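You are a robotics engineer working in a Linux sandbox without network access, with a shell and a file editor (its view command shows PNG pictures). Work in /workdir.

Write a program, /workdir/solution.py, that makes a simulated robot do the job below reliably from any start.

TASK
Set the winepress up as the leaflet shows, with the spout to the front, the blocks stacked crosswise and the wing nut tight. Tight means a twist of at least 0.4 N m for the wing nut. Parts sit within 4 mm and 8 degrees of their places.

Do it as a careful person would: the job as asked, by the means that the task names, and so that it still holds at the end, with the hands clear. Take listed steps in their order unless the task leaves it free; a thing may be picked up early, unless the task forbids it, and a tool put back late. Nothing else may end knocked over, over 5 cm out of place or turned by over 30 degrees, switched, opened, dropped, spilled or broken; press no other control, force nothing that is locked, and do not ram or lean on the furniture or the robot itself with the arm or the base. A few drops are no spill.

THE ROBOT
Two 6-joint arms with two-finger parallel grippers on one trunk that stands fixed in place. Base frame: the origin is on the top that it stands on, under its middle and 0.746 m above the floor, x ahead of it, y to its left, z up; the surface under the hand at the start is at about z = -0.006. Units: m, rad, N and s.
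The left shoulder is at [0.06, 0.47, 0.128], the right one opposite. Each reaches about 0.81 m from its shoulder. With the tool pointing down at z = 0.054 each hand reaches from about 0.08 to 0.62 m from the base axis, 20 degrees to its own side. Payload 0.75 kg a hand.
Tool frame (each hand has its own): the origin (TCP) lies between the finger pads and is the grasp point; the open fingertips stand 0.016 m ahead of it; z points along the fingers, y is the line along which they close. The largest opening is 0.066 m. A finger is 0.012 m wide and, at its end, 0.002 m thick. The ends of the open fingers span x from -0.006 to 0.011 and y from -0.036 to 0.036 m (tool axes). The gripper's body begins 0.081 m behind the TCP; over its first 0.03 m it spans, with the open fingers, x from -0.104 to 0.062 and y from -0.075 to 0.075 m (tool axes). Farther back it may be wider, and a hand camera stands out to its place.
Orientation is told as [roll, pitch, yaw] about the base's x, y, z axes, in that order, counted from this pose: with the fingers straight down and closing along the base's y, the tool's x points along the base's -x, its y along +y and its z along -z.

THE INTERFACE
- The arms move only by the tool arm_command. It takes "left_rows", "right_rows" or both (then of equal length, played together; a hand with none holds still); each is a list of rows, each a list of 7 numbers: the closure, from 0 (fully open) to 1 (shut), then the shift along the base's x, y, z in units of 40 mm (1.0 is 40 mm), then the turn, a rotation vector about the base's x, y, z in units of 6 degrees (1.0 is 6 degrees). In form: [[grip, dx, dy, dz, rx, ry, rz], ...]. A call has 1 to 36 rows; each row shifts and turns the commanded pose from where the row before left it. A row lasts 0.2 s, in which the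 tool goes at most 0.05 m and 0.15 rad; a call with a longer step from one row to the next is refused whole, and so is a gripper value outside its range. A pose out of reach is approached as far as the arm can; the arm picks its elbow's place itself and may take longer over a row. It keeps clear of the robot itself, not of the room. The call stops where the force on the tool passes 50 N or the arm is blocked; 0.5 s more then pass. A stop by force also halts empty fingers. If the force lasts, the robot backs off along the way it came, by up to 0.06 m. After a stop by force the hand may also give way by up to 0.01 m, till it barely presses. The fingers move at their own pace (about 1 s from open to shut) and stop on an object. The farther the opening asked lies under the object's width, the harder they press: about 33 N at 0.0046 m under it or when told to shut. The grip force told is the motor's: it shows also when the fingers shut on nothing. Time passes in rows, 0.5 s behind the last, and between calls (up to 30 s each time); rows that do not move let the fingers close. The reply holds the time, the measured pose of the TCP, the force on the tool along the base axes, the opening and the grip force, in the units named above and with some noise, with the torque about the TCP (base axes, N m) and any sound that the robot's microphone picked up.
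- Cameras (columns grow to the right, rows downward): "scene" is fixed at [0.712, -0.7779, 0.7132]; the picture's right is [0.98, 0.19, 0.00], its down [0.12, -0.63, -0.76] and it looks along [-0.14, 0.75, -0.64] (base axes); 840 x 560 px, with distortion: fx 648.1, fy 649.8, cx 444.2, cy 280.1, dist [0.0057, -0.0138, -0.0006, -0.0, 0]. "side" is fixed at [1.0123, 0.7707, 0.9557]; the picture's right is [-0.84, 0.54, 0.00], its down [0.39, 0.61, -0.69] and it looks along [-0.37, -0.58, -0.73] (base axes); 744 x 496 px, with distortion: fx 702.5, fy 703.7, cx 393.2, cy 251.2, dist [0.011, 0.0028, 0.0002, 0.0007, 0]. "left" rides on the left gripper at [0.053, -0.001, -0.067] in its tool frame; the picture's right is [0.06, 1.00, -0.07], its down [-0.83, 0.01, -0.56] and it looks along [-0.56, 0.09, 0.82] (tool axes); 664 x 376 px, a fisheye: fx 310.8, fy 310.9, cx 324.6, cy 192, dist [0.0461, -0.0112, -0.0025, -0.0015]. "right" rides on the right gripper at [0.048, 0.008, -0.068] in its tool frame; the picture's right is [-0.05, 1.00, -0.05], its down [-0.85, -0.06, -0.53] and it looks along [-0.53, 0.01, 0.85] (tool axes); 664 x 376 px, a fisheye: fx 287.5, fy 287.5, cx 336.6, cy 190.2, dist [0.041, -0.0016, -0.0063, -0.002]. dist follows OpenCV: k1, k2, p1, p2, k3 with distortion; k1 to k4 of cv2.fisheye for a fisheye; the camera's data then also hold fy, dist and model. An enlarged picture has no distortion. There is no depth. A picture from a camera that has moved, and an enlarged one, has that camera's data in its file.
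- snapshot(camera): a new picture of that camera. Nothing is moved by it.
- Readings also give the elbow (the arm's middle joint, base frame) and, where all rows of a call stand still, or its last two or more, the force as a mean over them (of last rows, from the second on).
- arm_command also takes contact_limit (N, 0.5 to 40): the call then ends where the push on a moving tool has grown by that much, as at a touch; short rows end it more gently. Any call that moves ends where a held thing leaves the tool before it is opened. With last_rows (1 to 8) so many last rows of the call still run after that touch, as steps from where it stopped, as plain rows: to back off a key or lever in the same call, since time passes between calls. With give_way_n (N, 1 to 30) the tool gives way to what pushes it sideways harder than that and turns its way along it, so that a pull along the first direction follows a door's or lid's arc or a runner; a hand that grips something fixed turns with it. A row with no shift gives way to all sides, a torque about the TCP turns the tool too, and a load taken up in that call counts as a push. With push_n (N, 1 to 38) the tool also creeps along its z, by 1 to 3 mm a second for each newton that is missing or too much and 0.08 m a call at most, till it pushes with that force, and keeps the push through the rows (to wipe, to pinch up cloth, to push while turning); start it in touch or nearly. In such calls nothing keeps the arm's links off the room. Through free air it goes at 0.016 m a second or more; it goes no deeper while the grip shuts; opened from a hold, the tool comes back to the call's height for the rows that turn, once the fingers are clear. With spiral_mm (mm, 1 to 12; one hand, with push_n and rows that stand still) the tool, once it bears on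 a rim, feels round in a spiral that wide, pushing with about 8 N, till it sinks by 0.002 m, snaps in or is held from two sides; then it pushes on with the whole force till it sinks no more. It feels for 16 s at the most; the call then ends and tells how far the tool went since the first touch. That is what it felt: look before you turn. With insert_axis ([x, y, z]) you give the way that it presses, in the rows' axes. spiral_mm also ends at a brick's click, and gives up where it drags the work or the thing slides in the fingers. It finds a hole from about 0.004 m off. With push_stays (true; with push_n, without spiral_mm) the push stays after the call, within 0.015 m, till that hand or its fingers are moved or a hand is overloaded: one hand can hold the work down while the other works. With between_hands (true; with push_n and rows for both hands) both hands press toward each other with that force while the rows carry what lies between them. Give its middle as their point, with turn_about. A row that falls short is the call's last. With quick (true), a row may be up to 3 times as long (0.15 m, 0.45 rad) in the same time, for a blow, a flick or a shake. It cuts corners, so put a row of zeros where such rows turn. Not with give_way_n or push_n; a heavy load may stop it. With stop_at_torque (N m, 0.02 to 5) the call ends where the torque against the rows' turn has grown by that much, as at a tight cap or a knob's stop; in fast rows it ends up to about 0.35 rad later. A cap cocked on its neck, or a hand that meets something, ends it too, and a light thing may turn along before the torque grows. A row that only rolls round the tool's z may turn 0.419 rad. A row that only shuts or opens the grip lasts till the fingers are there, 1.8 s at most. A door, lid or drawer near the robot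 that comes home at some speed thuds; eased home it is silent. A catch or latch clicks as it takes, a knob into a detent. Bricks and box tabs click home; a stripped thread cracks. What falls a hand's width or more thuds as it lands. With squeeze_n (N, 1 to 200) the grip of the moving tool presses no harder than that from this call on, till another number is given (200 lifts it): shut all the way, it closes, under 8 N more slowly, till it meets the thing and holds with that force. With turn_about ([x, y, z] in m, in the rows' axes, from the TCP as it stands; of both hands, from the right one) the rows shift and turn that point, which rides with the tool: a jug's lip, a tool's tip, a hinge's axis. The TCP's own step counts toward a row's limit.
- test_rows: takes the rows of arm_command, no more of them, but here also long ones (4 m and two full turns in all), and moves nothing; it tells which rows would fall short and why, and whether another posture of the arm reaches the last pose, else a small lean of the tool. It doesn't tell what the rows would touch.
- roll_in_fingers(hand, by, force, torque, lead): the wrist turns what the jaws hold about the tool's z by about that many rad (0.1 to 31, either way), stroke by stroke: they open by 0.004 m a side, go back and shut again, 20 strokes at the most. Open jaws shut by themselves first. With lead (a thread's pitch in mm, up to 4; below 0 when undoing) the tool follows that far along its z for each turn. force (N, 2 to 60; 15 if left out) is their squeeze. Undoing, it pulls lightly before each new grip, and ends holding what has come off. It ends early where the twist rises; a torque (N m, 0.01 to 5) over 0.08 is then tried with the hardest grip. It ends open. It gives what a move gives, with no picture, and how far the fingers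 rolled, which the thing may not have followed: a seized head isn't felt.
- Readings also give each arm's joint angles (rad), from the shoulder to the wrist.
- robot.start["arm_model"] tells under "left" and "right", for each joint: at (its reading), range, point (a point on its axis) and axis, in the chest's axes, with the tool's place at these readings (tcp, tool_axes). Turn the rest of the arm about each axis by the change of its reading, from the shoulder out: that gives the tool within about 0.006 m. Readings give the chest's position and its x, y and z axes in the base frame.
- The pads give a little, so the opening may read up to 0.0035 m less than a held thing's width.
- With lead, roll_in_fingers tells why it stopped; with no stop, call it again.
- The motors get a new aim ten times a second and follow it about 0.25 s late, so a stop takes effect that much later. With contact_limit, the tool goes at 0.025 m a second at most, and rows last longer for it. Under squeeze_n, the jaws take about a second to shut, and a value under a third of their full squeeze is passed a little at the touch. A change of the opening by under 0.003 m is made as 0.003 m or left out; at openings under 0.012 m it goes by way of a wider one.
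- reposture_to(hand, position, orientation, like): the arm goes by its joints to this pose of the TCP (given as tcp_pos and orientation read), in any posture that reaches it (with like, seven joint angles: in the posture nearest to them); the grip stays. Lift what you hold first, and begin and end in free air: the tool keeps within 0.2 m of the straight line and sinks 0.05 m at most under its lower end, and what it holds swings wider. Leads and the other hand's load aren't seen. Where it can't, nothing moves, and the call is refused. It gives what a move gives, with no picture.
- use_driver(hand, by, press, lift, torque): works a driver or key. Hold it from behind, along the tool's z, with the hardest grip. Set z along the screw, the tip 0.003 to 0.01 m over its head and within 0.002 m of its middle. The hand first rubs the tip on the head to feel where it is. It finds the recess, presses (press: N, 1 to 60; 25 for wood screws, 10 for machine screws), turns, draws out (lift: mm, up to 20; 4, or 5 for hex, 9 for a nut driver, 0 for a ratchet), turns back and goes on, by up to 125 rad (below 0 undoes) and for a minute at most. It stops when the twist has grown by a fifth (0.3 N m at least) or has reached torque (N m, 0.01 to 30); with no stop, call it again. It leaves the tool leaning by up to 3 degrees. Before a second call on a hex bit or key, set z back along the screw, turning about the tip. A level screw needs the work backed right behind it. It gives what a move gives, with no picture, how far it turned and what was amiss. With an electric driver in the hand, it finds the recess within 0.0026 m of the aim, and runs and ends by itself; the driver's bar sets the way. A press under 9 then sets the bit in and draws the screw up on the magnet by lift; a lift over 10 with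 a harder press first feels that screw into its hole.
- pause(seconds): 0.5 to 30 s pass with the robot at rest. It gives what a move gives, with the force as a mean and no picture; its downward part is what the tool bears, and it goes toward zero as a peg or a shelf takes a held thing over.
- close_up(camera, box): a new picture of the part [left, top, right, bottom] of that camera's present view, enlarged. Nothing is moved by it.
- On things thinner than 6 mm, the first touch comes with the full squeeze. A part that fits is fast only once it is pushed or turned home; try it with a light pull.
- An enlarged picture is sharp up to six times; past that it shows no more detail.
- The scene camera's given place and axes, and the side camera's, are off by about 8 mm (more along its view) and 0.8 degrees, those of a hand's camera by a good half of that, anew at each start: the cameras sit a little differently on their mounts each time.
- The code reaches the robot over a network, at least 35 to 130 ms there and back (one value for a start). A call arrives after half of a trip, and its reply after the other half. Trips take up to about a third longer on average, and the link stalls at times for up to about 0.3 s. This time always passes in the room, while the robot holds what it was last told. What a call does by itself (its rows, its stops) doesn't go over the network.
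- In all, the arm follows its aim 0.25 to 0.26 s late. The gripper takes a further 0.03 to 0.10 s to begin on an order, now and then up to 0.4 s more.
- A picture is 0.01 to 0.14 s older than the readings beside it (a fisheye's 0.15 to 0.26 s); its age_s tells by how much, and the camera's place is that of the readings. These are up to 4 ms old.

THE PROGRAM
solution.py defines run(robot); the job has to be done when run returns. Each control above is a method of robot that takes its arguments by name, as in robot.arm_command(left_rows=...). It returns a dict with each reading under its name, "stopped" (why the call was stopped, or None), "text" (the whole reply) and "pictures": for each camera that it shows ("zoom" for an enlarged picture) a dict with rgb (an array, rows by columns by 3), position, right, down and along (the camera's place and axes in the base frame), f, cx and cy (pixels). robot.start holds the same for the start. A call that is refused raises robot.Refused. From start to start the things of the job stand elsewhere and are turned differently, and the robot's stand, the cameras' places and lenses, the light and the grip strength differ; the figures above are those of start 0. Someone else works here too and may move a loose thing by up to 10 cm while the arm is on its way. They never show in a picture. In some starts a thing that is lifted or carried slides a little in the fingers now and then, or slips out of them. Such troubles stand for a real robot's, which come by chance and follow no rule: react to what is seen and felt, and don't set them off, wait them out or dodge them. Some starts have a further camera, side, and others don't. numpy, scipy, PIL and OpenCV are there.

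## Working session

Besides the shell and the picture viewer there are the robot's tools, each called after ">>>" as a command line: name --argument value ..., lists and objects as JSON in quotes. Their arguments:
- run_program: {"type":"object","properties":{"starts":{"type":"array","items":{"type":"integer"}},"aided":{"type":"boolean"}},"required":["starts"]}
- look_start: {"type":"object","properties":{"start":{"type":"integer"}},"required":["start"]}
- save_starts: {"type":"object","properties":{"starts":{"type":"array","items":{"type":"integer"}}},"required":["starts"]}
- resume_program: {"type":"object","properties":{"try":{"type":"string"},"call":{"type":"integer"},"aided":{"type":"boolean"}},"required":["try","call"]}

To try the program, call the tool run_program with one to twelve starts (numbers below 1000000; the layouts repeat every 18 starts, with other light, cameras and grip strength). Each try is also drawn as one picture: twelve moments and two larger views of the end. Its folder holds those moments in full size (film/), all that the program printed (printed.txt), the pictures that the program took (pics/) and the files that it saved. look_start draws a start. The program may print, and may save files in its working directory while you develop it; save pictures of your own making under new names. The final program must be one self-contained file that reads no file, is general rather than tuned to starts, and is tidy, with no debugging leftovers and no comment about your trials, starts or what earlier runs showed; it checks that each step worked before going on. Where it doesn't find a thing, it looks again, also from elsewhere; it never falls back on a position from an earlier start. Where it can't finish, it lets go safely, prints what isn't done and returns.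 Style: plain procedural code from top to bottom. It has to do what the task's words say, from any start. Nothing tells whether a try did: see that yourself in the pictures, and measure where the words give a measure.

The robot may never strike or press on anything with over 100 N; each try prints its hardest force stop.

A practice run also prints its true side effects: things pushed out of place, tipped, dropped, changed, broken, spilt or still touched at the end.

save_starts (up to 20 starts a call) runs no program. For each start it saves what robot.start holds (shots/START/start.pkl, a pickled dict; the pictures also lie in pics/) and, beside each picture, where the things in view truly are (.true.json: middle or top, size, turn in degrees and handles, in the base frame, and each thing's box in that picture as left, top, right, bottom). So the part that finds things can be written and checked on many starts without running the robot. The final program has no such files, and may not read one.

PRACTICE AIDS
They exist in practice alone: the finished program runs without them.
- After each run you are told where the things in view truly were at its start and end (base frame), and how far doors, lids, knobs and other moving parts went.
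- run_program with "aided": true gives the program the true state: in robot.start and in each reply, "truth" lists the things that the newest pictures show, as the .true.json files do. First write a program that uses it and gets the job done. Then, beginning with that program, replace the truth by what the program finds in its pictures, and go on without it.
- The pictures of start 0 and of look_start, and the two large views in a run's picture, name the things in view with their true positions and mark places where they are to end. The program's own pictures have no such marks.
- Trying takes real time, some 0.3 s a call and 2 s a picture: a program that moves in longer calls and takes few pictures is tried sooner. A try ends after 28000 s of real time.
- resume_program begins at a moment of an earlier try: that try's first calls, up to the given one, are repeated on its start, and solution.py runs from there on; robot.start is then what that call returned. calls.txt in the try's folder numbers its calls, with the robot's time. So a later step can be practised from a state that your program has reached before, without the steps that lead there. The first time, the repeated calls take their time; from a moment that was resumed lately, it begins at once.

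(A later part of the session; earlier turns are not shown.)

```bash
cd /workdir && cp -r src tmp/src_bak1 && cat > tmp/e.py <<'E'
exec(open('dev/ed.py').read())
sub('''            TRIED.append((what,score,match,fitted))
''','')
sub('''    TRIED.append(best[0])
''','')
sub('''    TRIED.append(tried)
''','')
sub('''belief={}, holder={}, aim={}, seats={}, closure''','''belief={}, holder={}, aim={}, seats={}, matches={}, placed=[], closure''')
sub('''def scale():
''','''def saved():
    """What it takes to come back to the present belief."""
    return {"belief": dict(state["belief"]), "doubt": state["doubt"].copy(), "reply": state["reply"]}


def scale():
''')
sub('''    before = {"belief": dict(state["belief"]), "doubt": state["doubt"].copy(), "reply": state["reply"]}
    result''','''    before = saved()
    result''')
sub('''    assume(name, pose, np.zeros(6))
    tied''','''    assume(name, pose, np.array([0.009, 0.009, 0, 0, 0, 0.05]) * (name == "stand"))
    tied''')
redef('obstacles','''
def obstacles(*without):
    return cKDTree(np.vstack([-Z] + [apply(place(name), skin(name)) for name in known(THINGS[1:]) if name not in without]))
''')
sub('''    ground = place("board")[2, 3] - 0.0115 * ~over_board(points, -0.005)
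''','''    ground = place("board")[2, 3] - 0.0115 * ~over_board(points, -0.005) if known(["board"]) else 0.1
''')
sub('''        note(state["robot"].arm_command(**{f"{hand}_rows": rows[first:first + 36]}))
''','''        note(state["robot"].arm_command(**{f"{hand}_rows": rows[first:first + 36]}))
''')
redef('paleness','''
def paleness(view):
    """For each gap between the stand's legs, how much paler the rim is in its middle than beside it; nan if that doesn't show."""
    back, offsets, result = inverse(place(eye(view["camera"]))) @ place("stand"), np.arange(-44, 44, 0.5), []
    for middle in (270, 30, 150):
        angles = (middle + offsets) * DEG
        rim = apply(back, swept(np.array([0.0595, 0.029]) * scale(), angles))
        square_on = (-unit(rim) * (swept((1, 0), angles) @ back[:3, :3].T)).sum(1)
        shows = (square_on > 0.25) & in_picture(view, project(view, rim)) & ~hidden(rim, screens(view["camera"]))
        red, green, _ = sample(view["rgb"].astype(np.float32), project(view, rim[None]))[0].T
        within, beside = [(green / (red + 1))[shows & part] for part in (np.abs(offsets) < 12, np.abs(offsets) > 24)]
        result.append(np.median(within) / np.median(beside) if len(within) > 28 and len(beside) > 15 else np.nan)
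    return result
''')
redef('learn','''
def learn(view, suspect=None, jump=JUMP):
    """Fits the fingers with what they hold and the things that lie about. Gives how well each one matches.

    The suspect is taken to have jumped, as from a slip or a push, if that makes it match clearly better.
    The stand answers for all that is on it.
    """
    def fitted(names):
        found = fit(view, names)
        shown = [found[name] for name in stack() if name in found]
        return {**found, "stand": max(shown)} if shown else found

    groups, matches = [fingers(hand) + known([held(hand)]) for hand in sorted(HANDS, key=lambda hand: hand != view["camera"])], {}
    groups.insert(int(view["camera"] in HANDS), [name for name in known(THINGS[2:]) if not carrier(name)])
    for group in groups:
        before, found = saved(), fitted(group)
        if suspect in found:
            calm = saved()
            state.update(before)
            loosen(stack() if suspect == "stand" else [suspect], jump * (FLAT if suspect == "stand" else 1), middle_of(suspect))
            jumped = fitted(group)
            if jumped.get(suspect, 0) > max(found[suspect], GOOD_MATCH) + 0.06:
                found = jumped
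            else:
                state.update(calm)
        matches.update(found)
    state["matches"].update(matches)
    return matches
''')
sub('''# ---------------------------------------------------------------- watching

''','''# ---------------------------------------------------------------- watching

JUMP = np.array([0.007] * 3 + [0.1] * 3)
FAR_JUMP = np.array([0.04] * 3 + [0.2] * 3)
FLAT = np.array([1, 1, 0, 0, 0, 1])
POOR_MATCH = 0.22


''')
redef('look','')
redef('sees','''
def sees(name, hand, *further, jump=JUMP):
    """Looks with a hand's camera, and closely with further ones. Tells whether any shows the thing about where it is believed."""
    matches = [learn(picture(hand), name, jump)]
    for camera in further:
        view = picture(camera, middle_of(name), 0.1 + 3 * jump[0])
        matches += [learn(view, name, jump)] if view else []
    return max(match.get(name, 0) for match in matches) >= GOOD_MATCH
''')
redef('find_again','''
def check_places(hand):
    """Looks again at whatever matched poorly of late. A part that is gone is forgotten, and the press is sought nearby."""
    for name in known(THINGS[2:]):
        doubted = state["matches"].get(name, 1) < POOR_MATCH and not carrier(name) and name not in state["seats"]
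        if doubted and not sees(name, hand, "scene"):
            if name == "stand":
                sees(name, other(hand), "scene", hand, jump=FAR_JUMP)
            else:
                del state["belief"][name], state["matches"][name]
            raise Trouble(f"the {kind(name)} is not where it was")


def find_again(name, hand):
    """Makes sure from nearby that a thing and its neighbours still are where they were."""
    loosen([name], 0.001 * SLID)
    if not sees(name, hand):
        state["matches"][name] = 0
    check_places(hand)
''')
sub('''def stand_by(hand, busy_poses):
    """Parks a hand where its camera watches the stand, out of the way of these poses of the other hand."""
    centre, busy = place("stand")[:3, 3], joints_for(other(hand), np.array(busy_poses))
    for distance, tilt in ((0.22, 32), (0.28, 35), (0.34, 35), (0.40, 20)):
        pose = frame(centre + 0.29 * Z) @ about(Z, bearing(hand, centre)) @ frame(-distance * X) @ pointing(0, tilt * DEG)
''','''def stand_by(hand, busy_poses, swing=0.0):
    """Parks a hand where its camera watches the stand, out of the way of these poses of the other hand."""
    centre, busy = place("stand")[:3, 3], joints_for(other(hand), np.array(busy_poses))
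    azimuth = bearing(hand, centre) - swing * np.sign(SHOULDER[hand][1])
    for distance, tilt in ((0.22, 32), (0.28, 35), (0.34, 35), (0.40, 20)):
        pose = frame(centre + 0.29 * Z) @ about(Z, azimuth) @ frame(-distance * X) @ pointing(0, tilt * DEG)
''')
sub('''        travel(hand, pose)
        look(hand)
''','''        travel(hand, pose)
        learn(picture(hand))
''')
sub('''            look(other(hand))
''','''            learn(picture(other(hand)))
''')
sub('''    for spread in (1, 4):
        loosen([name], spread * np.array([0.0007] * 3 + [0.02] * 3), apply(tool(hand), PAD))
        if sees(name, hand, *cameras):
            return
    raise Trouble(f"the {kind(name)} does not show in the fingers")
''','''    loosen([name], [0.0007] * 3 + [0.02] * 3, apply(tool(hand), PAD))
    if not sees(name, hand, *cameras):
        loosen([name], [0.003] * 3 + [0.1] * 3, apply(tool(hand), PAD))
        if not sees(name, hand, other(hand), "scene"):
            raise Trouble(f"the {kind(name)} does not show in the fingers")
''')
sub('''        check_hold(hand, other(hand), "scene")
        miss = difference(on_stand(goal, height), place(held(hand)))
''','''        check_hold(hand, other(hand), "scene")
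        check_places(other(hand))
        miss = difference(on_stand(goal, height), place(held(hand)))
''')
redef('put_on','''
def put_on(hand, goal):
    """Sets the held part on the press. One that is over its place already is not lifted any higher."""
    name = held(hand)
    hover, offset = hover_height(name, goal), difference(place(name), on_stand(goal))
    if norm(offset[:2]) < 0.008 and offset[2] < hover - 0.007:
        hover = max(offset[2], 0.024)
    else:
        beside = {"moon": frame(0.012 * X), "block": frame(0.008 * unit(-inverse(goal)[:3, 3] * Y))}.get(kind(name), frame())
        travel(hand, lifted(hand, holding(hand, on_stand(goal @ beside, hover)), 0.018))
    loosen(stack(), 0.0007 * SLID)
    check_hold(hand, other(hand), "scene")
    check_places(other(hand))
    if kind(name) == "moon":
        stages = [(goal @ frame(-0.001 * X), hover), (goal @ frame(-0.0007 * X), 0.01), (goal, 0.002)]
    elif kind(name) == "block":
        stages = [(goal, 0.008), (goal, 0.002)]
    else:
        stages = [(goal, hover)] + [(goal, height) for height in np.linspace(hover - 0.02, 0.003, int(hover / 0.045) + 1)]
    for _ in range(3):
        line_up(hand, *stages[0])
        if all(sinks(hand, *stage) for stage in stages[1:]):
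            break
        glide(hand, holding(hand, on_stand(*stages[0])), 0.006)
    else:
        raise Trouble(f"the {kind(name)} does not go down to its place")
    if kind(name) != "nut":
        settle(hand, holding(hand, on_stand(*stages[-1])), 0.0011, 0.003)
    glide(hand, holding(hand, on_stand(goal, -0.001)), 0.003)
    for names in [stack()] + [[below] for below in stack()[1:]]:
        loosen(names, 0.0005 * SLID)
    let_go(hand)
    state["placed"].append(name)
''')
sub('''        if place(name)[2, 3] < on_stand(goal, height)[2, 3] + 0.005:
            return True
''','''        if place(name)[2, 3] < on_stand(goal, height)[2, 3] + 0.005:
            check_hold(hand, other(hand))
            return True
''')
redef('sits','''
def sits(name, goal, distance, angle):
    """Whether a part is believed to be within this distance and angle of its goal."""
    centre = frame(skin(name).mean(0))
    miss = difference(place(name) @ centre, on_stand(goal) @ centre)
    leaning = np.arccos(min(place(name)[:3, 2] @ place("stand")[:3, 2], 1))
    return norm(miss[:3]) < distance and (leaning if kind(name) in ("plate", "nut") else norm(miss[3:])) < angle


def sits_well(name, goal):
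    """Whether a part has room to spare within its bounds. Less is asked of one that the spindle centres or that was set anew."""
    distance = 0.0019 + 0.0004 * state["placed"].count(name) if kind(name) in ("moon", "block") else 0.0035
    return sits(name, goal, min(distance, 0.0035), 5 * DEG)
''')
sub('''seat[0] != step or sits(part, seat[1])}''','''seat[0] != step or sits_well(part, seat[1])}''')
sub('''    names = [name for name in PARTS if kind(name) == ("block" if step in ("lower", "upper") else step) and name not in stack()]
''','''    what = "block" if step in ("lower", "upper") else step
    names = [name for name in known(PARTS) if kind(name) == what and name not in stack()]
    if not names:
        raise Trouble(f"no {what} is to be found")
''')
open('src/z_run.py','w').write('''# ---------------------------------------------------------------- the job

# For each round of looking: how far ahead and how far to its own side each hand goes.
OVERVIEWS = (((0.39, 0.17), (0.39, 0.42)), ((0.42, 0.29), (0.41, 0.54)), ((0.35, 0.1), (0.33, 0.35)))
JOB = {"pan": "the pan", "basket": "the basket", "moon": "the half moons", "lower": "the lower blocks",
       "upper": "the upper blocks", "plate": "the plate", "nut": "the wing nut"}


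def overviews(spots):
    """Pictures of the board from above, taken by the free hands."""
    views = []
    for hand in HANDS:
        for ahead, aside in spots:
            pose = frame((ahead, np.sign(SHOULDER[hand][1]) * aside, 0.28)) @ pointing(0, 4 * DEG)
            if not held(hand) and arms_apart(hand, joints_for(hand, pose)[None], read_joints(other(hand))) > 0.05:
                travel(hand, pose)
                open_to(hand, FULL_OPENING)
                views.append(picture(hand))
    return views


def find_things(near, far):
    """Finds what is missing. The things that show best from far serve to tell where the near pictures were taken."""
    present, first = state["reply"], not known(["stand"])
    for what in ("stand", "basket", "pan", "block") if first else ():
        discover(what, far, 0.55)
    for view in near:
        note(view["reply"])
        learn(view)
    for name in known(PARTS) if first else ():
        del state["belief"][name]
    for what in SEARCHES:
        discover(what, near + far, SURE_MATCH)
    note(present)


def survey():
    """Looks over the table, from other places each round, until all things are found."""
    for spots in OVERVIEWS:
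        if len(known()) == len(THINGS):
            return
        near = overviews(spots)
        far = list(filter(None, [picture("scene", np.array([0.5, aside, 0.02]), 0.22) for aside in (-0.3, 0, 0.3)]))
        find_things(near, far)
        if known(["stand"]) and len(known(THINGS[:2])) < 2:
            views = [picture("scene")] + near
            for hand in HANDS:
                stand_by(hand, [tool(other(hand))])
                views.append(picture(hand))
            present = state["reply"]
            find_board(views[1:] + far)
            find_leaflet(views)
            note(present)
    for name in THINGS[2::-1]:
        if not known([name]):
            raise Trouble(f"the {name} is not to be found")


def find_front():
    """Turns the stand's axes so that the FRONT label lies along -y. Where two gaps have no label, it is in the third."""
    seen = [np.full(3, np.nan)]
    for swing in (0, 15, 30):
        for hand in HANDS:
            stand_by(hand, [tool(other(hand))], swing * DEG)
        for view in filter(None, [picture(camera, middle_of("stand"), 0.1) for camera in (*HANDS, "scene")]):
            seen += [paleness(view)] if learn(view).get("stand", 0) >= GOOD_MATCH else []
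        check_places(HANDS[0])
        pale = np.ma.median(np.ma.masked_invalid(seen), 0).filled(1.35)
        if pale.max() - np.median(pale) > 0.12:
            state["belief"]["stand"] = place("stand") @ about(Z, pale.argmax() * 120 * DEG)
            return
    raise Trouble("the stand's front does not show")


def let_fall(name):
    """Supposes that a part which has left the fingers lies on whatever was below it."""
    hand_over(name, None)
    tree = obstacles(name, "stand")
    while clearance(apply(place(name), skin(name)), tree, 0.003).min() > 0.0015:
        state["belief"][name] = raised(place(name), -0.0015)
    loosen([name], JUMP, middle_of(name))


def recover():
    """After a mishap: frees the hands, and finds what is no longer where it was."""
    for hand in HANDS:
        name = held(hand)
        if name and holds(hand, name):
            continue
        if name:
            let_fall(name)
        if state["closure"][hand] == 1:
            open_to(hand, reading(hand, "finger_gap") + 0.012)
        if least_room(hand, read_joints(hand)[None], FULL_OPENING, obstacles())[0] < 0.006:
            glide(hand, backed_off(tool(hand)))
        if name and not sees(name, hand, other(hand), "scene"):
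            del state["belief"][name]
    survey()


def attempt(step, *arguments):
    """Does a step. After a mishap it puts things in order and tries again, a few times."""
    for count in range(7):
        try:
            if count:
                recover()
            return step(*arguments)
        except (Trouble, state["robot"].Refused) as trouble:
            reason = str(trouble)
            print(f"Mishap: {reason}.")
    raise Trouble(reason)


def set_aside(hand):
    """Puts the held part down on a free spot of the board."""
    name = held(hand)
    if name:
        offset = difference(place(name), place("stand"))
        if norm(offset[:2]) < 0.008 and offset[2] < SPINDLE_TOP and kind(name) != "moon":
            glide(hand, raised(tool(hand), SPINDLE_TOP + 0.01 - offset[2]), 0.006)
        poses = free_poses(name, obstacles(name))
        joints = joints_for(hand, holding(hand, poses))
        usable = np.flatnonzero(np.isfinite(strain(joints, 0.5)))
        if len(usable) == 0:
            raise Trouble(f"there is no free spot for the {kind(name)}")
        costs = strain(joints[usable], 0.5) + crowding(hand, joints[usable], opening_for(name), obstacles(name))
        put_down(hand, poses[usable[costs.argmin()]])


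def withdraw():
    for hand in HANDS:
        set_aside(hand)
        if known(["stand"]):
            stand_by(hand, [tool(other(hand))])


def left_undone(tight):
    """Looks at the press once more. Gives what is not as the leaflet shows."""
    if state["seats"]:
        for name in state["seats"]:
            loosen([name], 0.001 * SLID)
        sees("stand", *HANDS, "scene")
    seats = {name: (step, goal) for name, (step, goal) in state["seats"].items() if name == "nut" or sits(name, goal, 0.004, 8 * DEG)}
    state["seats"] = seats
    return [f"{what} in place" for step, what in JOB.items() if vacant(step)] + ([] if tight else ["the wing nut tight"])


def run(robot):
    begin(robot)
    for hand in HANDS:
        fit(prepared(state["lenses"][hand], hand), fingers(hand))
    tight = False
    try:
        attempt(survey)
        attempt(find_front)
        attempt(draw_stand_near)
        for step in JOB:
            attempt(fill, step)
        attempt(screw_down)
        attempt(tighten)
        tight = True
    except Trouble as trouble:
        print(f"Giving up: {trouble}.")
    try:
        attempt(withdraw)
    except Trouble as trouble:
        print(f"The hands are not clear: {trouble}.")
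    undone = left_undone(tight)
    print(f"Not done: {', '.join(undone)}." if undone else "The winepress is set up and its wing nut is tight.")
''')
E
python3 tmp/e.py && grep -n "look(" src/*.py; python3 build.py && python3 -c "import ast;ast.parse(open('dev/sol.py').read())"; ls -t tmp/*.py | head; grep -l "0.42\|\.42" tmp/*.py
```

```text
tmp/e.py
tmp/t6.py
tmp/t5.py
tmp/t4.py
tmp/t3.py
tmp/t2.py
tmp/t1.py
tmp/x3.py
tmp/resume_tail.py
tmp/x2.py
tmp/e.py
tmp/t3.py
tmp/x1.py
tmp/x3.py
```

```bash
cd /workdir && cat > tmp/e.py <<'E'
exec(open('dev/ed.py').read())
sub('''    missing, tried = [name for name in THINGS if kind(name) == what and not known([name])], []
''','''    if what != "stand" and not known(["stand"]):
        return
    missing, tried = [name for name in THINGS if kind(name) == what and not known([name])], []
''')
sub('''            suppose(missing.pop(0), fitted, in_order)
''','''            name = missing.pop(0)
            state["matches"][name] = suppose(name, fitted, in_order)
''')
sub('''    for group in groups:
        before, found''','''    for group in filter(None, groups):
        before, found''')
h=open('dev/hooks.py').read()
h=h.replace("'colours','across'","'reply','across'")
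h=h.replace("wrap('learn',lambda m,v:log","wrap('learn',lambda m,v,*a:log")
h=h.replace("wrap('sits',lambda","wrap('sits_well',lambda")
h+='''
def print(*a,file=None,flush=False,_p=print):
    _p(*a,file=file,flush=flush)
    if file is None: log('PRINT',*a)
SEEN=[]
def _things(r,*a):
    if not SEEN or not known(['stand']): return log('SURVEY',known(),'wall %.0f'%(time.time()-T0))
    u=[]
    for t in SEEN[::-1]:
        if sum(t['name']==w['name'] for w in u)<{'press block':4,'half moon board':2}.get(t['name'],1) and not any(norm(np.subtract(t['centre'],w['centre']))<.004 for w in u): u.append(t)
    T,s=true_poses(u); S0[0]=s; o=[]; st=place('stand')[:3,3]-T['stand'][0][:3,3]
    for k in known():
        mid=skin(k).mean(0); ms=[m for m in T if kind(m)==kind(k)]
        if ms:
            m=min(ms,key=lambda m:norm(middle_of(k)-apply(T[m][0],mid))); d=(middle_of(k)-apply(T[m][0],mid)-st)*1e3
            y=wrapped(heading(place(k))-heading(T[m][0]),({'board':180,'leaflet':360}.get(k) or SEARCHES[kind(k)][0])*DEG)/DEG
            if norm(d)>6 or abs(y)>4: o.append(f'{k} {d.round()} y{y:.0f}')
    log('SURVEY missing',[k for k in THINGS if not known([k])],'s %.3f/%.3f'%(scale(),s),(st*1e3).round(),'front %.0f'%(wrapped(heading(place('stand'))-heading(T['stand'][0]))/DEG),*o,'wall %.0f'%(time.time()-T0))
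wrap('picture',lambda v,*a:SEEN.extend(TRUTH[0] or []))
for _n in ('survey','find_front','draw_stand_near'): wrap(_n,_things)
wrap('recover',before=lambda:(log('RECOVER'),dump('recover%d'%CALLS[0],call=CALLS[0])))
_loosen=loosen
'''
open('dev/hooks.py','w').write(h)
r=open('dev/resume.py').read().replace("def survey(): pass","def find_front(): pass")
open('dev/resume.py','w').write(r)
E
python3 tmp/e.py && python3 build.py dev/tools.py dev/hooks.py && cat > tmp/t7.py <<'E'
exec(open('dev/det.py').read())
for n in sys.argv[1:]:
    V,T,s=load(f'021_start{n}',[2,4,6,8,10,11,12,9,14,17,15,18,19]); t=time.time()
    def picture(c,*a):
        v=V.pop(0); assert v['camera']==c; note(v['reply']); return v
    def travel(*a): pass
    def stand_by(h,*a):
        if len(V)>3: note(V[0]['reply']); learn(V[0])
    for hand in HANDS: fit(prepared(state['lenses'][hand],hand),fingers(hand))
    survey(); find_front()
    st=miss('stand',place('stand'),T)[0]; o=[]
    for k in known():
        d,tl=miss(k,place(k),T); d=d-st
        if norm(d[:3])>5 or abs(d[3])>3: o.append(f'{k} {d.round()}')
    print(n,f'{time.time()-t:.0f}s','missing',[k for k in THINGS if not known([k])],st.round(),'front %.0f'%(wrapped(heading(place('stand'))-heading(T['stand'][0]))/DEG),*o,flush=True)
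E
export OMP_NUM_THREADS=1 OPENBLAS_NUM_THREADS=1; (python3 tmp/t7.py 0 5 9 &  sleep 2; python3 tmp/t7.py 1 7 11; wait)
```

```text
0 93s missing [] [ 4. -3. -0.  0.] front 0
1 96s missing [] [ 1. -5.  1. -0.] front -0
7 84s missing [] [-4.  4.  1.  1.] front 1 moon 2 [ 3.  3. -2. -1.]
5 91s missing [] [-1. -0. -0. -1.] front -1
11 86s missing [] [-1. -0.  2. -0.] front -0
9 87s missing [] [-2.  2.  0.  0.] front 0
```

>>> run_program --starts '[20,21,22,23,25,26,27,30]' --aided true

```text
start 20: the program ran to its end; ended at 0 s after 0 calls; force stops 0; side effects: none; picture: runs/022_start20/film.png
truly, at the start (base frame, m): winepress stand middle [0.453, 0.081, 0.107], turned 110.0 degrees; juice pan middle [0.454, -0.16, 0.019], turned 143.0 degrees; pulp basket middle [0.424, 0.268, 0.041], turned -81.0 degrees; half moon board middle [0.49, -0.353, 0.018], turned 150.0 degrees; half moon board middle [0.622, -0.329, 0.02], turned 61.0 degrees; press block middle [0.552, 0.234, 0.015], turned -5.0 degrees; press block middle [0.583, 0.277, 0.015], turned -169.0 degrees; press block middle [0.579, 0.326, 0.015], turned -176.0 degrees; press block middle [0.546, 0.382, 0.015], turned -165.0 degrees; pressure plate middle [0.469, 0.507, 0.011], turned 156.0 degrees; wing nut middle [0.607, -0.092, 0.022], turned 97.0 degrees; winepress leaflet middle [0.202, 0.016, 0.127], turned 99.0 degrees; winepress work board middle [0.502, 0.067, 0.0], turned 92.0 degrees
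truly, at the end (base frame, m): winepress stand middle [0.453, 0.081, 0.107], turned 110.0 degrees; juice pan middle [0.454, -0.16, 0.019], turned 143.0 degrees; pulp basket middle [0.424, 0.268, 0.041], turned -81.0 degrees; half moon board middle [0.49, -0.353, 0.018], turned 150.0 degrees; half moon board middle [0.622, -0.329, 0.02], turned 61.0 degrees; press block middle [0.552, 0.234, 0.015], turned -5.0 degrees; press block middle [0.583, 0.277, 0.015], turned -169.0 degrees; press block middle [0.579, 0.326, 0.015], turned -176.0 degrees; press block middle [0.546, 0.382, 0.015], turned -165.0 degrees; pressure plate middle [0.469, 0.507, 0.011], turned 156.0 degrees; wing nut middle [0.607, -0.092, 0.022], turned 97.0 degrees; winepress leaflet middle [0.202, 0.016, 0.127], turned 99.0 degrees; winepress work board middle [0.502, 0.067, 0.0], turned 92.0 degrees
FAILED TypeError('catching classes that do not inherit from BaseException is not allowed')

start 21: the program ran to its end; ended at 0 s after 0 calls; force stops 0; side effects: none; picture: runs/022_start21/film.png
truly, at the start (base frame, m): winepress stand middle [0.456, -0.024, 0.11], turned -3.0 degrees; juice pan middle [0.397, -0.271, 0.017], turned 124.0 degrees; pulp basket middle [0.433, 0.183, 0.04], turned -66.0 degrees; half moon board middle [0.317, -0.407, 0.017], turned -37.0 degrees; half moon board middle [0.555, -0.423, 0.017], turned -141.0 degrees; press block middle [0.544, 0.118, 0.013], turned 0.0 degrees; press block middle [0.554, 0.16, 0.013], turned 1.0 degrees; press block middle [0.545, 0.2, 0.013], turned -2.0 degrees; press block middle [0.549, 0.31, 0.013], turned -138.0 degrees; pressure plate middle [0.375, 0.389, 0.008], turned -144.0 degrees;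 wing nut middle [0.562, -0.216, 0.019], turned -34.0 degrees; winepress leaflet middle [0.171, -0.053, 0.123], turned 87.0 degrees; winepress work board middle [0.463, -0.048, -0.003], turned 88.0 degrees
truly, at the end (base frame, m): winepress stand middle [0.456, -0.024, 0.11], turned -3.0 degrees; juice pan middle [0.397, -0.271, 0.017], turned 124.0 degrees; pulp basket middle [0.433, 0.183, 0.04], turned -66.0 degrees; half moon board middle [0.317, -0.407, 0.017], turned -37.0 degrees; half moon board middle [0.555, -0.423, 0.017], turned -141.0 degrees; press block middle [0.544, 0.118, 0.013], turned 0.0 degrees; press block middle [0.554, 0.16, 0.013], turned 1.0 degrees; press block middle [0.545, 0.2, 0.013], turned -2.0 degrees; press block middle [0.549, 0.31, 0.013], turned -138.0 degrees; pressure plate middle [0.375, 0.389, 0.008], turned -144.0 degrees; wing nut middle [0.562, -0.216, 0.019], turned -34.0 degrees; winepress leaflet middle [0.171, -0.053, 0.123], turned 87.0 degrees; winepress work board middle [0.463, -0.048, -0.003], turned 88.0 degrees
FAILED TypeError('catching classes that do not inherit from BaseException is not allowed')

start 22: the program ran to its end; ended at 0 s after 0 calls; force stops 0; side effects: none; picture: runs/022_start22/film.png
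truly, at the start (base frame, m): winepress stand middle [0.512, -0.009, 0.109], turned 88.0 degrees; juice pan middle [0.469, -0.185, 0.018], turned 134.0 degrees; pulp basket middle [0.423, 0.228, 0.041], turned 10.0 degrees; half moon board middle [0.456, -0.37, 0.019], turned 138.0 degrees; half moon board middle [0.589, -0.412, 0.008], turned 109.0 degrees; press block middle [0.583, 0.185, 0.015], turned -5.0 degrees; press block middle [0.584, 0.232, 0.015], turned 168.0 degrees; press block middle [0.574, 0.274, 0.015], turned 1.0 degrees; press block middle [0.557, 0.307, 0.015], turned 178.0 degrees; pressure plate middle [0.548, 0.434, 0.011], turned -133.0 degrees; wing nut middle [0.619, -0.199, 0.021], turned -78.0 degrees; yellow t-shirt middle [0.372, 0.732, 0.025], its own corners (two of the hem, then the upper outer ends) [[0.45, 0.742, -0.005], [0.379, 0.729, -0.005], [0.316, 0.828, -0.006], [0.431, 0.659, -0.006]], the middle of its top edge [0.287, 0.75, -0.002], 21% lying open; winepress leaflet middle [0.191, 0.059, 0.126], turned 94.0 degrees; winepress work board middle [0.506, 0.014, -0.001], turned 91.0 degrees
truly, at the end (base frame, m): winepress stand middle [0.512, -0.009, 0.109], turned 88.0 degrees; juice pan middle [0.469, -0.185, 0.018], turned 134.0 degrees; pulp basket middle [0.423, 0.228, 0.041], turned 10.0 degrees; half moon board middle [0.456, -0.37, 0.019], turned 138.0 degrees; half moon board middle [0.589, -0.412, 0.008], turned 109.0 degrees; press block middle [0.583, 0.185, 0.015], turned -5.0 degrees; press block middle [0.584, 0.232, 0.015], turned 168.0 degrees; press block middle [0.574, 0.274, 0.015], turned 1.0 degrees; press block middle [0.557, 0.307, 0.015], turned 178.0 degrees; pressure plate middle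 [0.548, 0.434, 0.011], turned -133.0 degrees; wing nut middle [0.619, -0.199, 0.021], turned -78.0 degrees; yellow t-shirt middle [0.372, 0.732, 0.025], its own corners (two of the hem, then the upper outer ends) [[0.45, 0.742, -0.005], [0.379, 0.729, -0.005], [0.316, 0.828, -0.006], [0.431, 0.659, -0.006]], the middle of its top edge [0.287, 0.75, -0.002], 21% lying open; winepress leaflet middle [0.191, 0.059, 0.126], turned 94.0 degrees; winepress work board middle [0.506, 0.014, -0.001], turned 91.0 degrees
FAILED TypeError('catching classes that do not inherit from BaseException is not allowed')

start 23: the program ran to its end; ended at 0 s after 0 calls; force stops 0; side effects: none; picture: runs/022_start23/film.png
truly, at the start (base frame, m): winepress stand middle [0.437, 0.007, 0.112], turned 92.0 degrees; juice pan middle [0.443, -0.211, 0.022], turned -34.0 degrees; pulp basket middle [0.375, 0.232, 0.045], turned 124.0 degrees; half moon board middle [0.405, -0.383, 0.023], turned -157.0 degrees; half moon board middle [0.617, -0.29, 0.023], turned -171.0 degrees; press block middle [0.532, 0.137, 0.018], turned -169.0 degrees; press block middle [0.523, 0.215, 0.018], turned 1.0 degrees; press block middle [0.54, 0.28, 0.018], turned 169.0 degrees; press block middle [0.517, 0.335, 0.018], turned -22.0 degrees; pressure plate middle [0.374, 0.376, 0.02], turned 38.0 degrees; wing nut middle [0.619, -0.133, 0.025], turned -81.0 degrees; winepress leaflet middle [0.195, -0.057, 0.13], turned 91.0 degrees; winepress work board middle [0.486, 0.003, 0.003], turned 96.0 degrees
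truly, at the end (base frame, m): winepress stand middle [0.437, 0.007, 0.112], turned 92.0 degrees; juice pan middle [0.443, -0.211, 0.022], turned -34.0 degrees; pulp basket middle [0.375, 0.232, 0.045], turned 124.0 degrees; half moon board middle [0.405, -0.383, 0.023], turned -157.0 degrees; half moon board middle [0.617, -0.29, 0.023], turned -171.0 degrees; press block middle [0.532, 0.137, 0.018], turned -169.0 degrees; press block middle [0.523, 0.215, 0.018], turned 1.0 degrees; press block middle [0.54, 0.28, 0.018], turned 169.0 degrees; press block middle [0.517, 0.335, 0.018], turned -22.0 degrees; pressure plate middle [0.374, 0.376, 0.02], turned 38.0 degrees; wing nut middle [0.619, -0.133, 0.025], turned -81.0 degrees; winepress leaflet middle [0.195, -0.057, 0.13], turned 91.0 degrees; winepress work board middle [0.486, 0.003, 0.003], turned 96.0 degrees
FAILED TypeError('catching classes that do not inherit from BaseException is not allowed')

start 25: the program ran to its end; ended at 0 s after 0 calls; force stops 0; side effects: none; picture: runs/022_start25/film.png
truly, at the start (base frame, m): winepress stand middle [0.521, -0.056, 0.111], turned 172.0 degrees; juice pan middle [0.422, -0.236, 0.021], turned -108.0 degrees; pulp basket middle [0.405, 0.268, 0.044], turned -127.0 degrees; half moon board middle [0.607, -0.469, 0.017], turned 101.0 degrees; half moon board middle [0.429, -0.428, 0.022], turned -117.0 degrees; press block middle [0.566, 0.096, 0.017], turned -22.0 degrees; press block middle [0.589, 0.153, 0.017], turned 157.0 degrees; press block middle [0.577, 0.215, 0.017], turned -21.0 degrees; press block middle [0.594, 0.281, 0.017], turned 2.0 degrees; pressure plate middle [0.419, 0.398, 0.013], turned 98.0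 degrees; wing nut middle [0.602, -0.252, 0.024], turned -169.0 degrees; winepress leaflet middle [0.206, -0.126, 0.129], turned 89.0 degrees; winepress work board middle [0.503, -0.041, 0.002], turned 87.0 degrees
truly, at the end (base frame, m): winepress stand middle [0.521, -0.056, 0.111], turned 172.0 degrees; juice pan middle [0.422, -0.236, 0.021], turned -108.0 degrees; pulp basket middle [0.405, 0.268, 0.044], turned -127.0 degrees; half moon board middle [0.607, -0.469, 0.017], turned 101.0 degrees; half moon board middle [0.429, -0.428, 0.022], turned -117.0 degrees; press block middle [0.566, 0.096, 0.017], turned -22.0 degrees; press block middle [0.589, 0.153, 0.017], turned 157.0 degrees; press block middle [0.577, 0.215, 0.017], turned -21.0 degrees; press block middle [0.594, 0.281, 0.017], turned 2.0 degrees; pressure plate middle [0.419, 0.398, 0.013], turned 98.0 degrees; wing nut middle [0.602, -0.252, 0.024], turned -169.0 degrees; winepress leaflet middle [0.206, -0.126, 0.129], turned 89.0 degrees; winepress work board middle [0.503, -0.041, 0.002], turned 87.0 degrees
FAILED TypeError('catching classes that do not inherit from BaseException is not allowed')

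start 26: the program ran to its end; ended at 0 s after 0 calls; force stops 0; side effects: none; picture: runs/022_start26/film.png
truly, at the start (base frame, m): winepress stand middle [0.452, -0.035, 0.11], turned 98.0 degrees; juice pan middle [0.475, -0.207, 0.019], turned -46.0 degrees; pulp basket middle [0.377, 0.213, 0.042], turned 76.0 degrees; half moon board middle [0.479, -0.347, 0.02], turned -164.0 degrees; half moon board middle [0.625, -0.33, 0.02], turned 36.0 degrees; press block middle [0.546, 0.136, 0.015], turned -10.0 degrees; press block middle [0.514, 0.206, 0.015], turned 27.0 degrees; press block middle [0.553, 0.259, 0.015], turned -4.0 degrees; press block middle [0.517, 0.3, 0.015], turned -167.0 degrees; pressure plate middle [0.381, 0.376, 0.017], turned -128.0 degrees; wing nut middle [0.604, -0.098, 0.022], turned -136.0 degrees; winepress leaflet middle [0.172, -0.042, 0.126], turned 98.0 degrees; winepress work board middle [0.484, -0.006, 0.0], turned 96.0 degrees
truly, at the end (base frame, m): winepress stand middle [0.452, -0.035, 0.11], turned 98.0 degrees; juice pan middle [0.475, -0.207, 0.019], turned -46.0 degrees; pulp basket middle [0.377, 0.213, 0.042], turned 76.0 degrees; half moon board middle [0.479, -0.347, 0.02], turned -164.0 degrees; half moon board middle [0.625, -0.33, 0.02], turned 36.0 degrees; press block middle [0.546, 0.136, 0.015], turned -10.0 degrees; press block middle [0.514, 0.206, 0.015], turned 27.0 degrees; press block middle [0.553, 0.259, 0.015], turned -4.0 degrees; press block middle [0.517, 0.3, 0.015], turned -167.0 degrees; pressure plate middle [0.381, 0.376, 0.017], turned -128.0 degrees; wing nut middle [0.604, -0.098, 0.022], turned -136.0 degrees; winepress leaflet middle [0.172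, -0.042, 0.126], turned 98.0 degrees; winepress work board middle [0.484, -0.006, 0.0], turned 96.0 degrees
FAILED TypeError('catching classes that do not inherit from BaseException is not allowed')

start 27: the program ran to its end; ended at 0 s after 0 calls; force stops 0; side effects: none; picture: runs/022_start27/film.png
truly, at the start (base frame, m): winepress stand middle [0.451, -0.058, 0.112], turned 105.0 degrees; juice pan middle [0.463, -0.235, 0.022], turned -136.0 degrees; pulp basket middle [0.403, 0.158, 0.045], turned -93.0 degrees; half moon board middle [0.427, -0.408, 0.023], turned 55.0 degrees; half moon board middle [0.591, -0.281, 0.023], turned -162.0 degrees; press block middle [0.522, 0.101, 0.018], turned -38.0 degrees; press block middle [0.525, 0.174, 0.018], turned 8.0 degrees; press block middle [0.556, 0.221, 0.018], turned 158.0 degrees; press block middle [0.535, 0.292, 0.018], turned 142.0 degrees; pressure plate middle [0.319, 0.32, 0.019], turned 168.0 degrees; wing nut middle [0.596, -0.109, 0.025], turned -110.0 degrees; winepress leaflet middle [0.206, -0.112, 0.129], turned 90.0 degrees; winepress work board middle [0.49, -0.044, 0.002], turned 95.0 degrees
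truly, at the end (base frame, m): winepress stand middle [0.451, -0.058, 0.112], turned 105.0 degrees; juice pan middle [0.463, -0.235, 0.022], turned -136.0 degrees; pulp basket middle [0.403, 0.158, 0.045], turned -93.0 degrees; half moon board middle [0.427, -0.408, 0.023], turned 55.0 degrees; half moon board middle [0.591, -0.281, 0.023], turned -162.0 degrees; press block middle [0.522, 0.101, 0.018], turned -38.0 degrees; press block middle [0.525, 0.174, 0.018], turned 8.0 degrees; press block middle [0.556, 0.221, 0.018], turned 158.0 degrees; press block middle [0.535, 0.292, 0.018], turned 142.0 degrees; pressure plate middle [0.319, 0.32, 0.019], turned 168.0 degrees; wing nut middle [0.596, -0.109, 0.025], turned -110.0 degrees; winepress leaflet middle [0.206, -0.112, 0.129], turned 90.0 degrees; winepress work board middle [0.49, -0.044, 0.002], turned 95.0 degrees
FAILED TypeError('catching classes that do not inherit from BaseException is not allowed')

start 30: the program ran to its end; ended at 0 s after 0 calls; force stops 0; side effects: none; picture: runs/022_start30/film.png
truly, at the start (base frame, m): winepress stand middle [0.554, -0.023, 0.11], turned -107.0 degrees; juice pan middle [0.403, -0.363, 0.02], turned 12.0 degrees; pulp basket middle [0.451, 0.172, 0.043], turned -88.0 degrees; half moon board middle [0.631, -0.229, 0.021], turned 155.0 degrees; half moon board middle [0.58, -0.422, 0.017], turned -29.0 degrees; press block middle [0.615, 0.153, 0.017], turned 11.0 degrees; press block middle [0.565, 0.229, 0.017], turned 5.0 degrees; press block middle [0.576, 0.267, 0.017], turned 4.0 degrees; press block middle [0.571, 0.322, 0.017], turned 147.0 degrees; pressure plate middle [0.445, 0.368, 0.018], turned 158.0 degrees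; wing nut middle [0.641, -0.127, 0.023], turned 120.0 degrees; yellow t-shirt middle [0.382, 0.719, 0.027], its own corners (two of the hem, then the upper outer ends) [[0.46, 0.73, -0.003], [0.389, 0.716, -0.003], [0.325, 0.813, -0.004], [0.442, 0.646, -0.004]], the middle of its top edge [0.297, 0.735, 0.0], 21% lying open; winepress leaflet middle [0.2, -0.045, 0.128], turned 89.0 degrees; winepress work board middle [0.526, -0.003, 0.001], turned 94.0 degrees
truly, at the end (base frame, m): winepress stand middle [0.554, -0.023, 0.11], turned -107.0 degrees; juice pan middle [0.403, -0.363, 0.02], turned 12.0 degrees; pulp basket middle [0.451, 0.172, 0.043], turned -88.0 degrees; half moon board middle [0.631, -0.229, 0.021], turned 155.0 degrees; half moon board middle [0.58, -0.422, 0.017], turned -29.0 degrees; press block middle [0.615, 0.153, 0.017], turned 11.0 degrees; press block middle [0.565, 0.229, 0.017], turned 5.0 degrees; press block middle [0.576, 0.267, 0.017], turned 4.0 degrees; press block middle [0.571, 0.322, 0.017], turned 147.0 degrees; pressure plate middle [0.445, 0.368, 0.018], turned 158.0 degrees; wing nut middle [0.641, -0.127, 0.023], turned 120.0 degrees; yellow t-shirt middle [0.382, 0.719, 0.027], its own corners (two of the hem, then the upper outer ends) [[0.46, 0.73, -0.003], [0.389, 0.716, -0.003], [0.325, 0.813, -0.004], [0.442, 0.646, -0.004]], the middle of its top edge [0.297, 0.735, 0.0], 21% lying open; winepress leaflet middle [0.2, -0.045, 0.128], turned 89.0 degrees; winepress work board middle [0.526, -0.003, 0.001], turned 94.0 degrees
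FAILED TypeError('catching classes that do not inherit from BaseException is not allowed')
```

```bash
cd /workdir && head -30 runs/022_start20/log.txt | cut -c1-200
```

```text
c0 t0 FAILED Traceback (most recent call last):
  File "solution.py", line 1873, in attempt
    return step(*arguments)
  File "solution.py", line 1984, in g
    r=f(*a,**k)
  File "solution.py", line 1808, in survey
    near = overviews(spots)
  File "solution.py", line 1782, in overviews
    travel(hand, pose)
    ~~~~~~^^^^^^^^^^^^
  File "solution.py", line 1984, in g
    r=f(*a,**k)
  File "solution.py", line 945, in travel
    raise Trouble(f"no free way for the {hand} arm")
<run_path>.Trouble: no free way for the left arm

During handling of the above exception, another exception occurred:

Traceback (most recent call last):
  File "solution.py", line 2015, in run
    try: _run(Spy(robot))
         ~~~~^^^^^^^^^^^^
  File "solution.py", line 1920, in run
    attempt(survey)
    ~~~~~~~^^^^^^^^
  File "solution.py", line 1874, in attempt
    except (Trouble, state["robot"].Refused) as trouble:
TypeError: catching classes that do not inherit from BaseException is not allowed
```

```bash
cd /workdir && sed -i 's/if known(\["board"\]) else 0.1$/if known(["board"]) else 0.02/' src/e_motion.py && sed -i 's/s.start=r.start; TRUTH/s.start=r.start; s.Refused=r.Refused; TRUTH/' dev/hooks.py && cat dev/plansim.py
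```

```text
exec(open('dev/off.py').read())
def sim(n,steps=SEAT,edit=None):
    st,T,s=start_of(n); state['belief']['size'][0]=s
    for k,(p,t) in T.items(): assume(k,p,[.001]*6)
    if edit: edit()
    sh=wanted_shift(); state['belief']['stand']=frame(sh)@place('stand')
    out=[]; t0=time.time()
    for step in SEAT:
        for it in range(20):
            if not vacant(step): break
            names=[k for k in PARTS if kind(k)==('block' if step in('lower','upper') else step) and k not in stack()]; goals=sum(vacant(step),[])
            names=[k for k in names if carrier(k)] or names
            try:
                if step not in steps: raise Trouble
                c,h,g,to,goal,k=best_plan(names,goals)
            except Trouble:
                if step in steps: out.append(f'{step}:FAIL')
                k=names[0]; state['holder'][k]=None; state['belief'][k]=on_stand(goals[0]); state['seats'][k]=step,goals[0]; continue
            if held(h)!=k:
                lean=np.arcsin(g[2,1]); out.append(f"{'>' if carrier(k) else step[:2]}{h[0].upper()}{c:.1f}/{np.degrees(np.arctan2(-g[2,0],-g[2,2])):.0f}"+('l%.0f'%abs(lean/DEG) if abs(lean)>.05 else ''))
                L=grips(k)[0]; g=L[np.abs(L-g).sum((1,2)).argmin()]
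                state['holder'][k]=h; state['belief'][k]=inverse(g); setpose(h,T[k][0]@g if k not in AT else AT[k]@g)
            elif goal is not None: state['holder'][k]=None; state['belief'][k]=to; state['seats'][k]=step,goal
            elif to[2,3]>.1: setpose(h,holding(h,to)); AT[k]=to
            else: state['holder'][k]=None; state['belief'][k]=AT[k]=to; out.append('~')
    AT.clear()
    print(n,'drag %.2f'%norm(sh),'r %.2f %.2f'%tuple(norm((place('stand')[:3,3]-SHOULDER[h])[:2]) for h in HANDS),*out,'%.0fs'%(time.time()-t0),flush=True)
AT={}
def setpose(h,p):
    q=posture(h,p)
    while not np.isfinite(q).all(): p=frame(.01*unit(SHOULDER[h]-p[:3,3]))@p; q=posture(h,p)
    state['reply']=dict(state['reply'],**{f'{h}_tcp_pos':p[:3,3],f'{h}_orientation':Rotation.from_matrix((p@FINGERS_DOWN)[:3,:3]).as_euler('xyz'),f'{h}_joint angles':np.insert(q*JOINT_SIGNS[h],2,0)})
if __name__=='__main__':
    for n in sys.argv[1:]: sim(int(n))
```

```bash
cd /workdir && cat > dev/fake.py <<'E'
# fake.py N...: runs the whole program with perfect arms and sight (planning and control flow only)
exec(open('dev/off.py').read())
class Refused(Exception): pass
def setq(h,q):
    p=links(h,q)[2]; r={k:v for k,v in state['reply'].items() if k not in HANDS}
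    state['reply']=dict(r,**{f'{h}_tcp_pos':p[:3,3],f'{h}_orientation':Rotation.from_matrix((p@FINGERS_DOWN)[:3,:3]).as_euler('xyz'),f'{h}_joint angles':np.insert(q*JOINT_SIGNS[h],2,0)})
def drive(h,path): assert np.isfinite(np.array(path)).all(),'nan path'; setq(h,np.array(path[-1])); N[0]+=1
def send(h,steps):
    state['reply']=dict(state['reply'],**{f'{h}_finger_gap':max((1-state['closure'][h])*.066,WIDTHS[kind(G[0])][0]*scale()-.001 if G[0] else 0)})
_grasp=grasp; G=[None]; N=[0]; OUT=[]
def grasp(n,h,g):
    G[0]=n; OUT.append(f"{'>' if carrier(n) else n[:2]}{h[0].upper()}{np.degrees(np.arccos(min(1,-g[2,2]))):.0f}")
    try: _grasp(n,h,g)
    finally: G[0]=None
_put_down=put_down
def put_down(*a): OUT.append('~'); _put_down(*a)
_best=best_plan
def best_plan(*a):
    r=_best(*a)
    if r[0]>4: OUT.append('(%.1f)'%r[0])
    return r
_rtc=ready_to_crank
def ready_to_crank(h,t,a): OUT.append(f'crank{h[0].upper()}{np.degrees(np.arccos(-t[2,2])):.0f}'); _rtc(h,t,a)
def picture(c,*a): return dict(camera=c,reply=state['reply'])
def learn(v,*a):
    m=dict.fromkeys(known(THINGS[2:]),.7); state['matches'].update(m); return m
def fit(*a): pass
def prepared(*a): pass
def weigh(h): pass
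def paleness(v): return [2,1,1]
def find_things(*a):
    state['belief']['size'][0]=s
    for k in THINGS[2:]:
        if not known([k]): assume(k,T[k][0],[.001]*6)
def find_board(v): assume('board',T['board'][0],[.001]*6)
def find_leaflet(v): assume('leaflet',T['leaflet'][0],[.001]*6)
def follow_nut(t,*c):
    t=min(t,max(nut_gap()+.0005,0)/PITCH); state['belief']['nut']=nudged(place('nut'),-t*np.array([0,0,PITCH,0,0,1])); return t
TW=[0]
def twist_on(h,o):
    TW[0]+=1
    if TW[0]>7:
        p=place('stand'); m=p@about(Z,-4.5*DEG)@inverse(p)
        for k in stack(): state['belief'][k]=m@place(k)
    return min(TW[0]*.12,.9)
def fake(n):
    global T,s
    st,T,s=start_of(n); t=time.time(); OUT.clear(); N[0]=TW[0]=0
    run(types.SimpleNamespace(start=st,Refused=Refused)); _print(n,*OUT,N[0],'moves %.0fs'%(time.time()-t),flush=True)
_print=print
def print(a): OUT.append('OK' if 'is set up' in a else '['+a+']')
if __name__=='__main__':
    for n in sys.argv[1:]: fake(int(n))
E
export OMP_NUM_THREADS=1 OPENBLAS_NUM_THREADS=1; (timeout 560 python3 dev/fake.py 0 1 2 3 4 5 6 7 8 &  sleep 2; timeout 560 python3 dev/fake.py 9 10 11 12 13 14 15 16 17; wait) 2>&1 | cut -c1-600
```

```text
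0 stR52 paR45 baL45 moR45 moR45 blL52 blL52 >R45 blL37 blL27 plL61 nuR45 crankL41 nuL52 OK 194 moves 35s
9 stL52 paR37 baL52 moR45 (4.6) moR41 blL37 blL52 (5.8) blL15 (5.8) ~ blL52 >R45 (6.1) blL15 (5.9) ~ blL52 >R45 plL52 nuR45 crankR41 nuR52 OK 221 moves 70s
1 stL52 paR45 >L45 baL45 moR45 (7.8) moR0 (7.6) ~ moL46 blL52 blL52 blL52 blL45 >R52 plL52 (8.2) crankR33 nuR45 crankL48 nuR52 OK 216 moves 42s
10 stL52 paR45 >L45 baL45 (5.0) moR15 (5.0) ~ moR61 (10.9) moR25 (8.5) ~ moL45 blL27 blL37 blL45 blL52 plL52 nuR61 crankL41 nuL61 OK 216 moves 40s
2 stL52 paR45 baL45 (4.2) moR0 (4.1) ~ moR45 (4.5) moR52 blL52 blL27 blL52 blL52 >R45 plL37 nuR61 crankL41 nuL45 OK 203 moves 36s
11 stL52 paR45 baL45 (4.4) moR45 >L45 (6.2) moR18 (5.1) ~ moL37 blL52 blL52 blL52 blL37 plL37 nuR45 crankL41 nuL45 OK 208 moves 33s
3 stL52 paR37 baL45 moR45 moR30 blL37 blL52 blL37 blL27 ~ blL52 plL45 nuR45 crankL41 nuR37 OK 201 moves 36s
4 stR52 paR45 baL45 (4.7) moR45 (4.0) >L45 (7.5) moR27 (6.3) ~ moL45 blL37 blL52 blL37 blL52 plL52 nuR52 crankL41 nuL37 OK 207 moves 35s
12 stR52 paR45 baL52 moR45 (8.4) moR37 (8.0) ~ (4.8) moR45 (4.1) >L45 moL52 blL52 blL45 >R45 blL52 blL45 plL52 (inf) crankR41 nuR45 crankR48 nuL52 OK 225 moves 42s
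13 stL52 paR45 >L45 baL45 moR52 moR15 ~ moR52 blL52 blL37 (5.0) blL15 (4.3) ~ blL52 (15.0) blL29 (11.8) ~ blL52 >R61 plL52 nuR61 crankL41 nuL45 OK 230 moves 67s
5 stL52 paR45 baL45 moR45 (9.5) moR29 (7.6) ~ moL52 blL52 blL27 blL0 ~ blL61 (5.7) blL15 (4.3) ~ blL52 blL61 plL45 nuR45 crankL41 nuL52 OK 225 moves 75s
6 stL52 paR45 baL45 moR45 moR52 blL27 blL37 blL52 blL52 >R52 plL45 nuR45 crankL41 nuR61 OK 199 moves 36s
14 stL52 paR45 baL45 moR45 moR37 blL27 blL27 blL52 (5.8) blL0 (5.3) ~ blL61 plL37 nuR45 crankL41 nuR52 OK 196 moves 44s
7 stR52 paR45 baL45 moR45 moR37 blL52 blL37 blL37 (9.3) blL27 (4.5) ~ blL52 plL37 nuR52 crankL41 nuL37 OK 196 moves 36s
15 stL52 paR45 >L37 baL45 (4.5) moR45 >L45 (7.6) moR37 (7.1) ~ moL45 moL45 blL52 blL52 blL45 (4.7) blL15 ~ blL52 plL37 (inf) [Mishap: no grip on the nut leads to its place.] (inf) [Mishap: no grip on the nut leads to its place.] (inf) [Mishap: no grip on the nut leads to its place.] (inf) [Mishap: no grip on the nut leads to its place.] (inf) [Mishap: no grip on the nut leads to its place.] (inf) [Mishap: no grip on the nut leads to its place.] (inf) [Mishap: no grip on the nut leads to its place.] [Giving up: no grip on the nut leads to its place.] [Not done: the wing nut in place, the wing n
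8 stL52 paR45 baL45 moR45 (6.1) moR45 (5.1) ~ moL52 moR45 blL52 blL27 blL30 (5.8) blL15 (4.3) ~ blL52 plL37 nuR52 crankL41 nuL45 OK 220 moves 57s
16 stR52 paR37 (4.9) baL52 [Mishap: the basket does not come to sit in its place.] [Mishap: the basket does not come to sit in its place.] [Mishap: the basket does not come to sit in its place.] [Mishap: the basket does not come to sit in its place.] [Mishap: the basket does not come to sit in its place.] [Mishap: the basket does not come to sit in its place.] [Mishap: the basket does not come to sit in its place.] [Giving up: the basket does not come to sit in its place.] ~ [Not done: the basket in place, the half moons in place, the lower blocks in place, the upper blocks in place, the plate
17 stL52 paR45 baL45 (5.3) moR52 >L45 (7.3) moR48 (5.7) >L45 blL37 blL45 blL52 blL37 plL37 nuR52 crankL41 nuR45 OK 207 moves 28s
```

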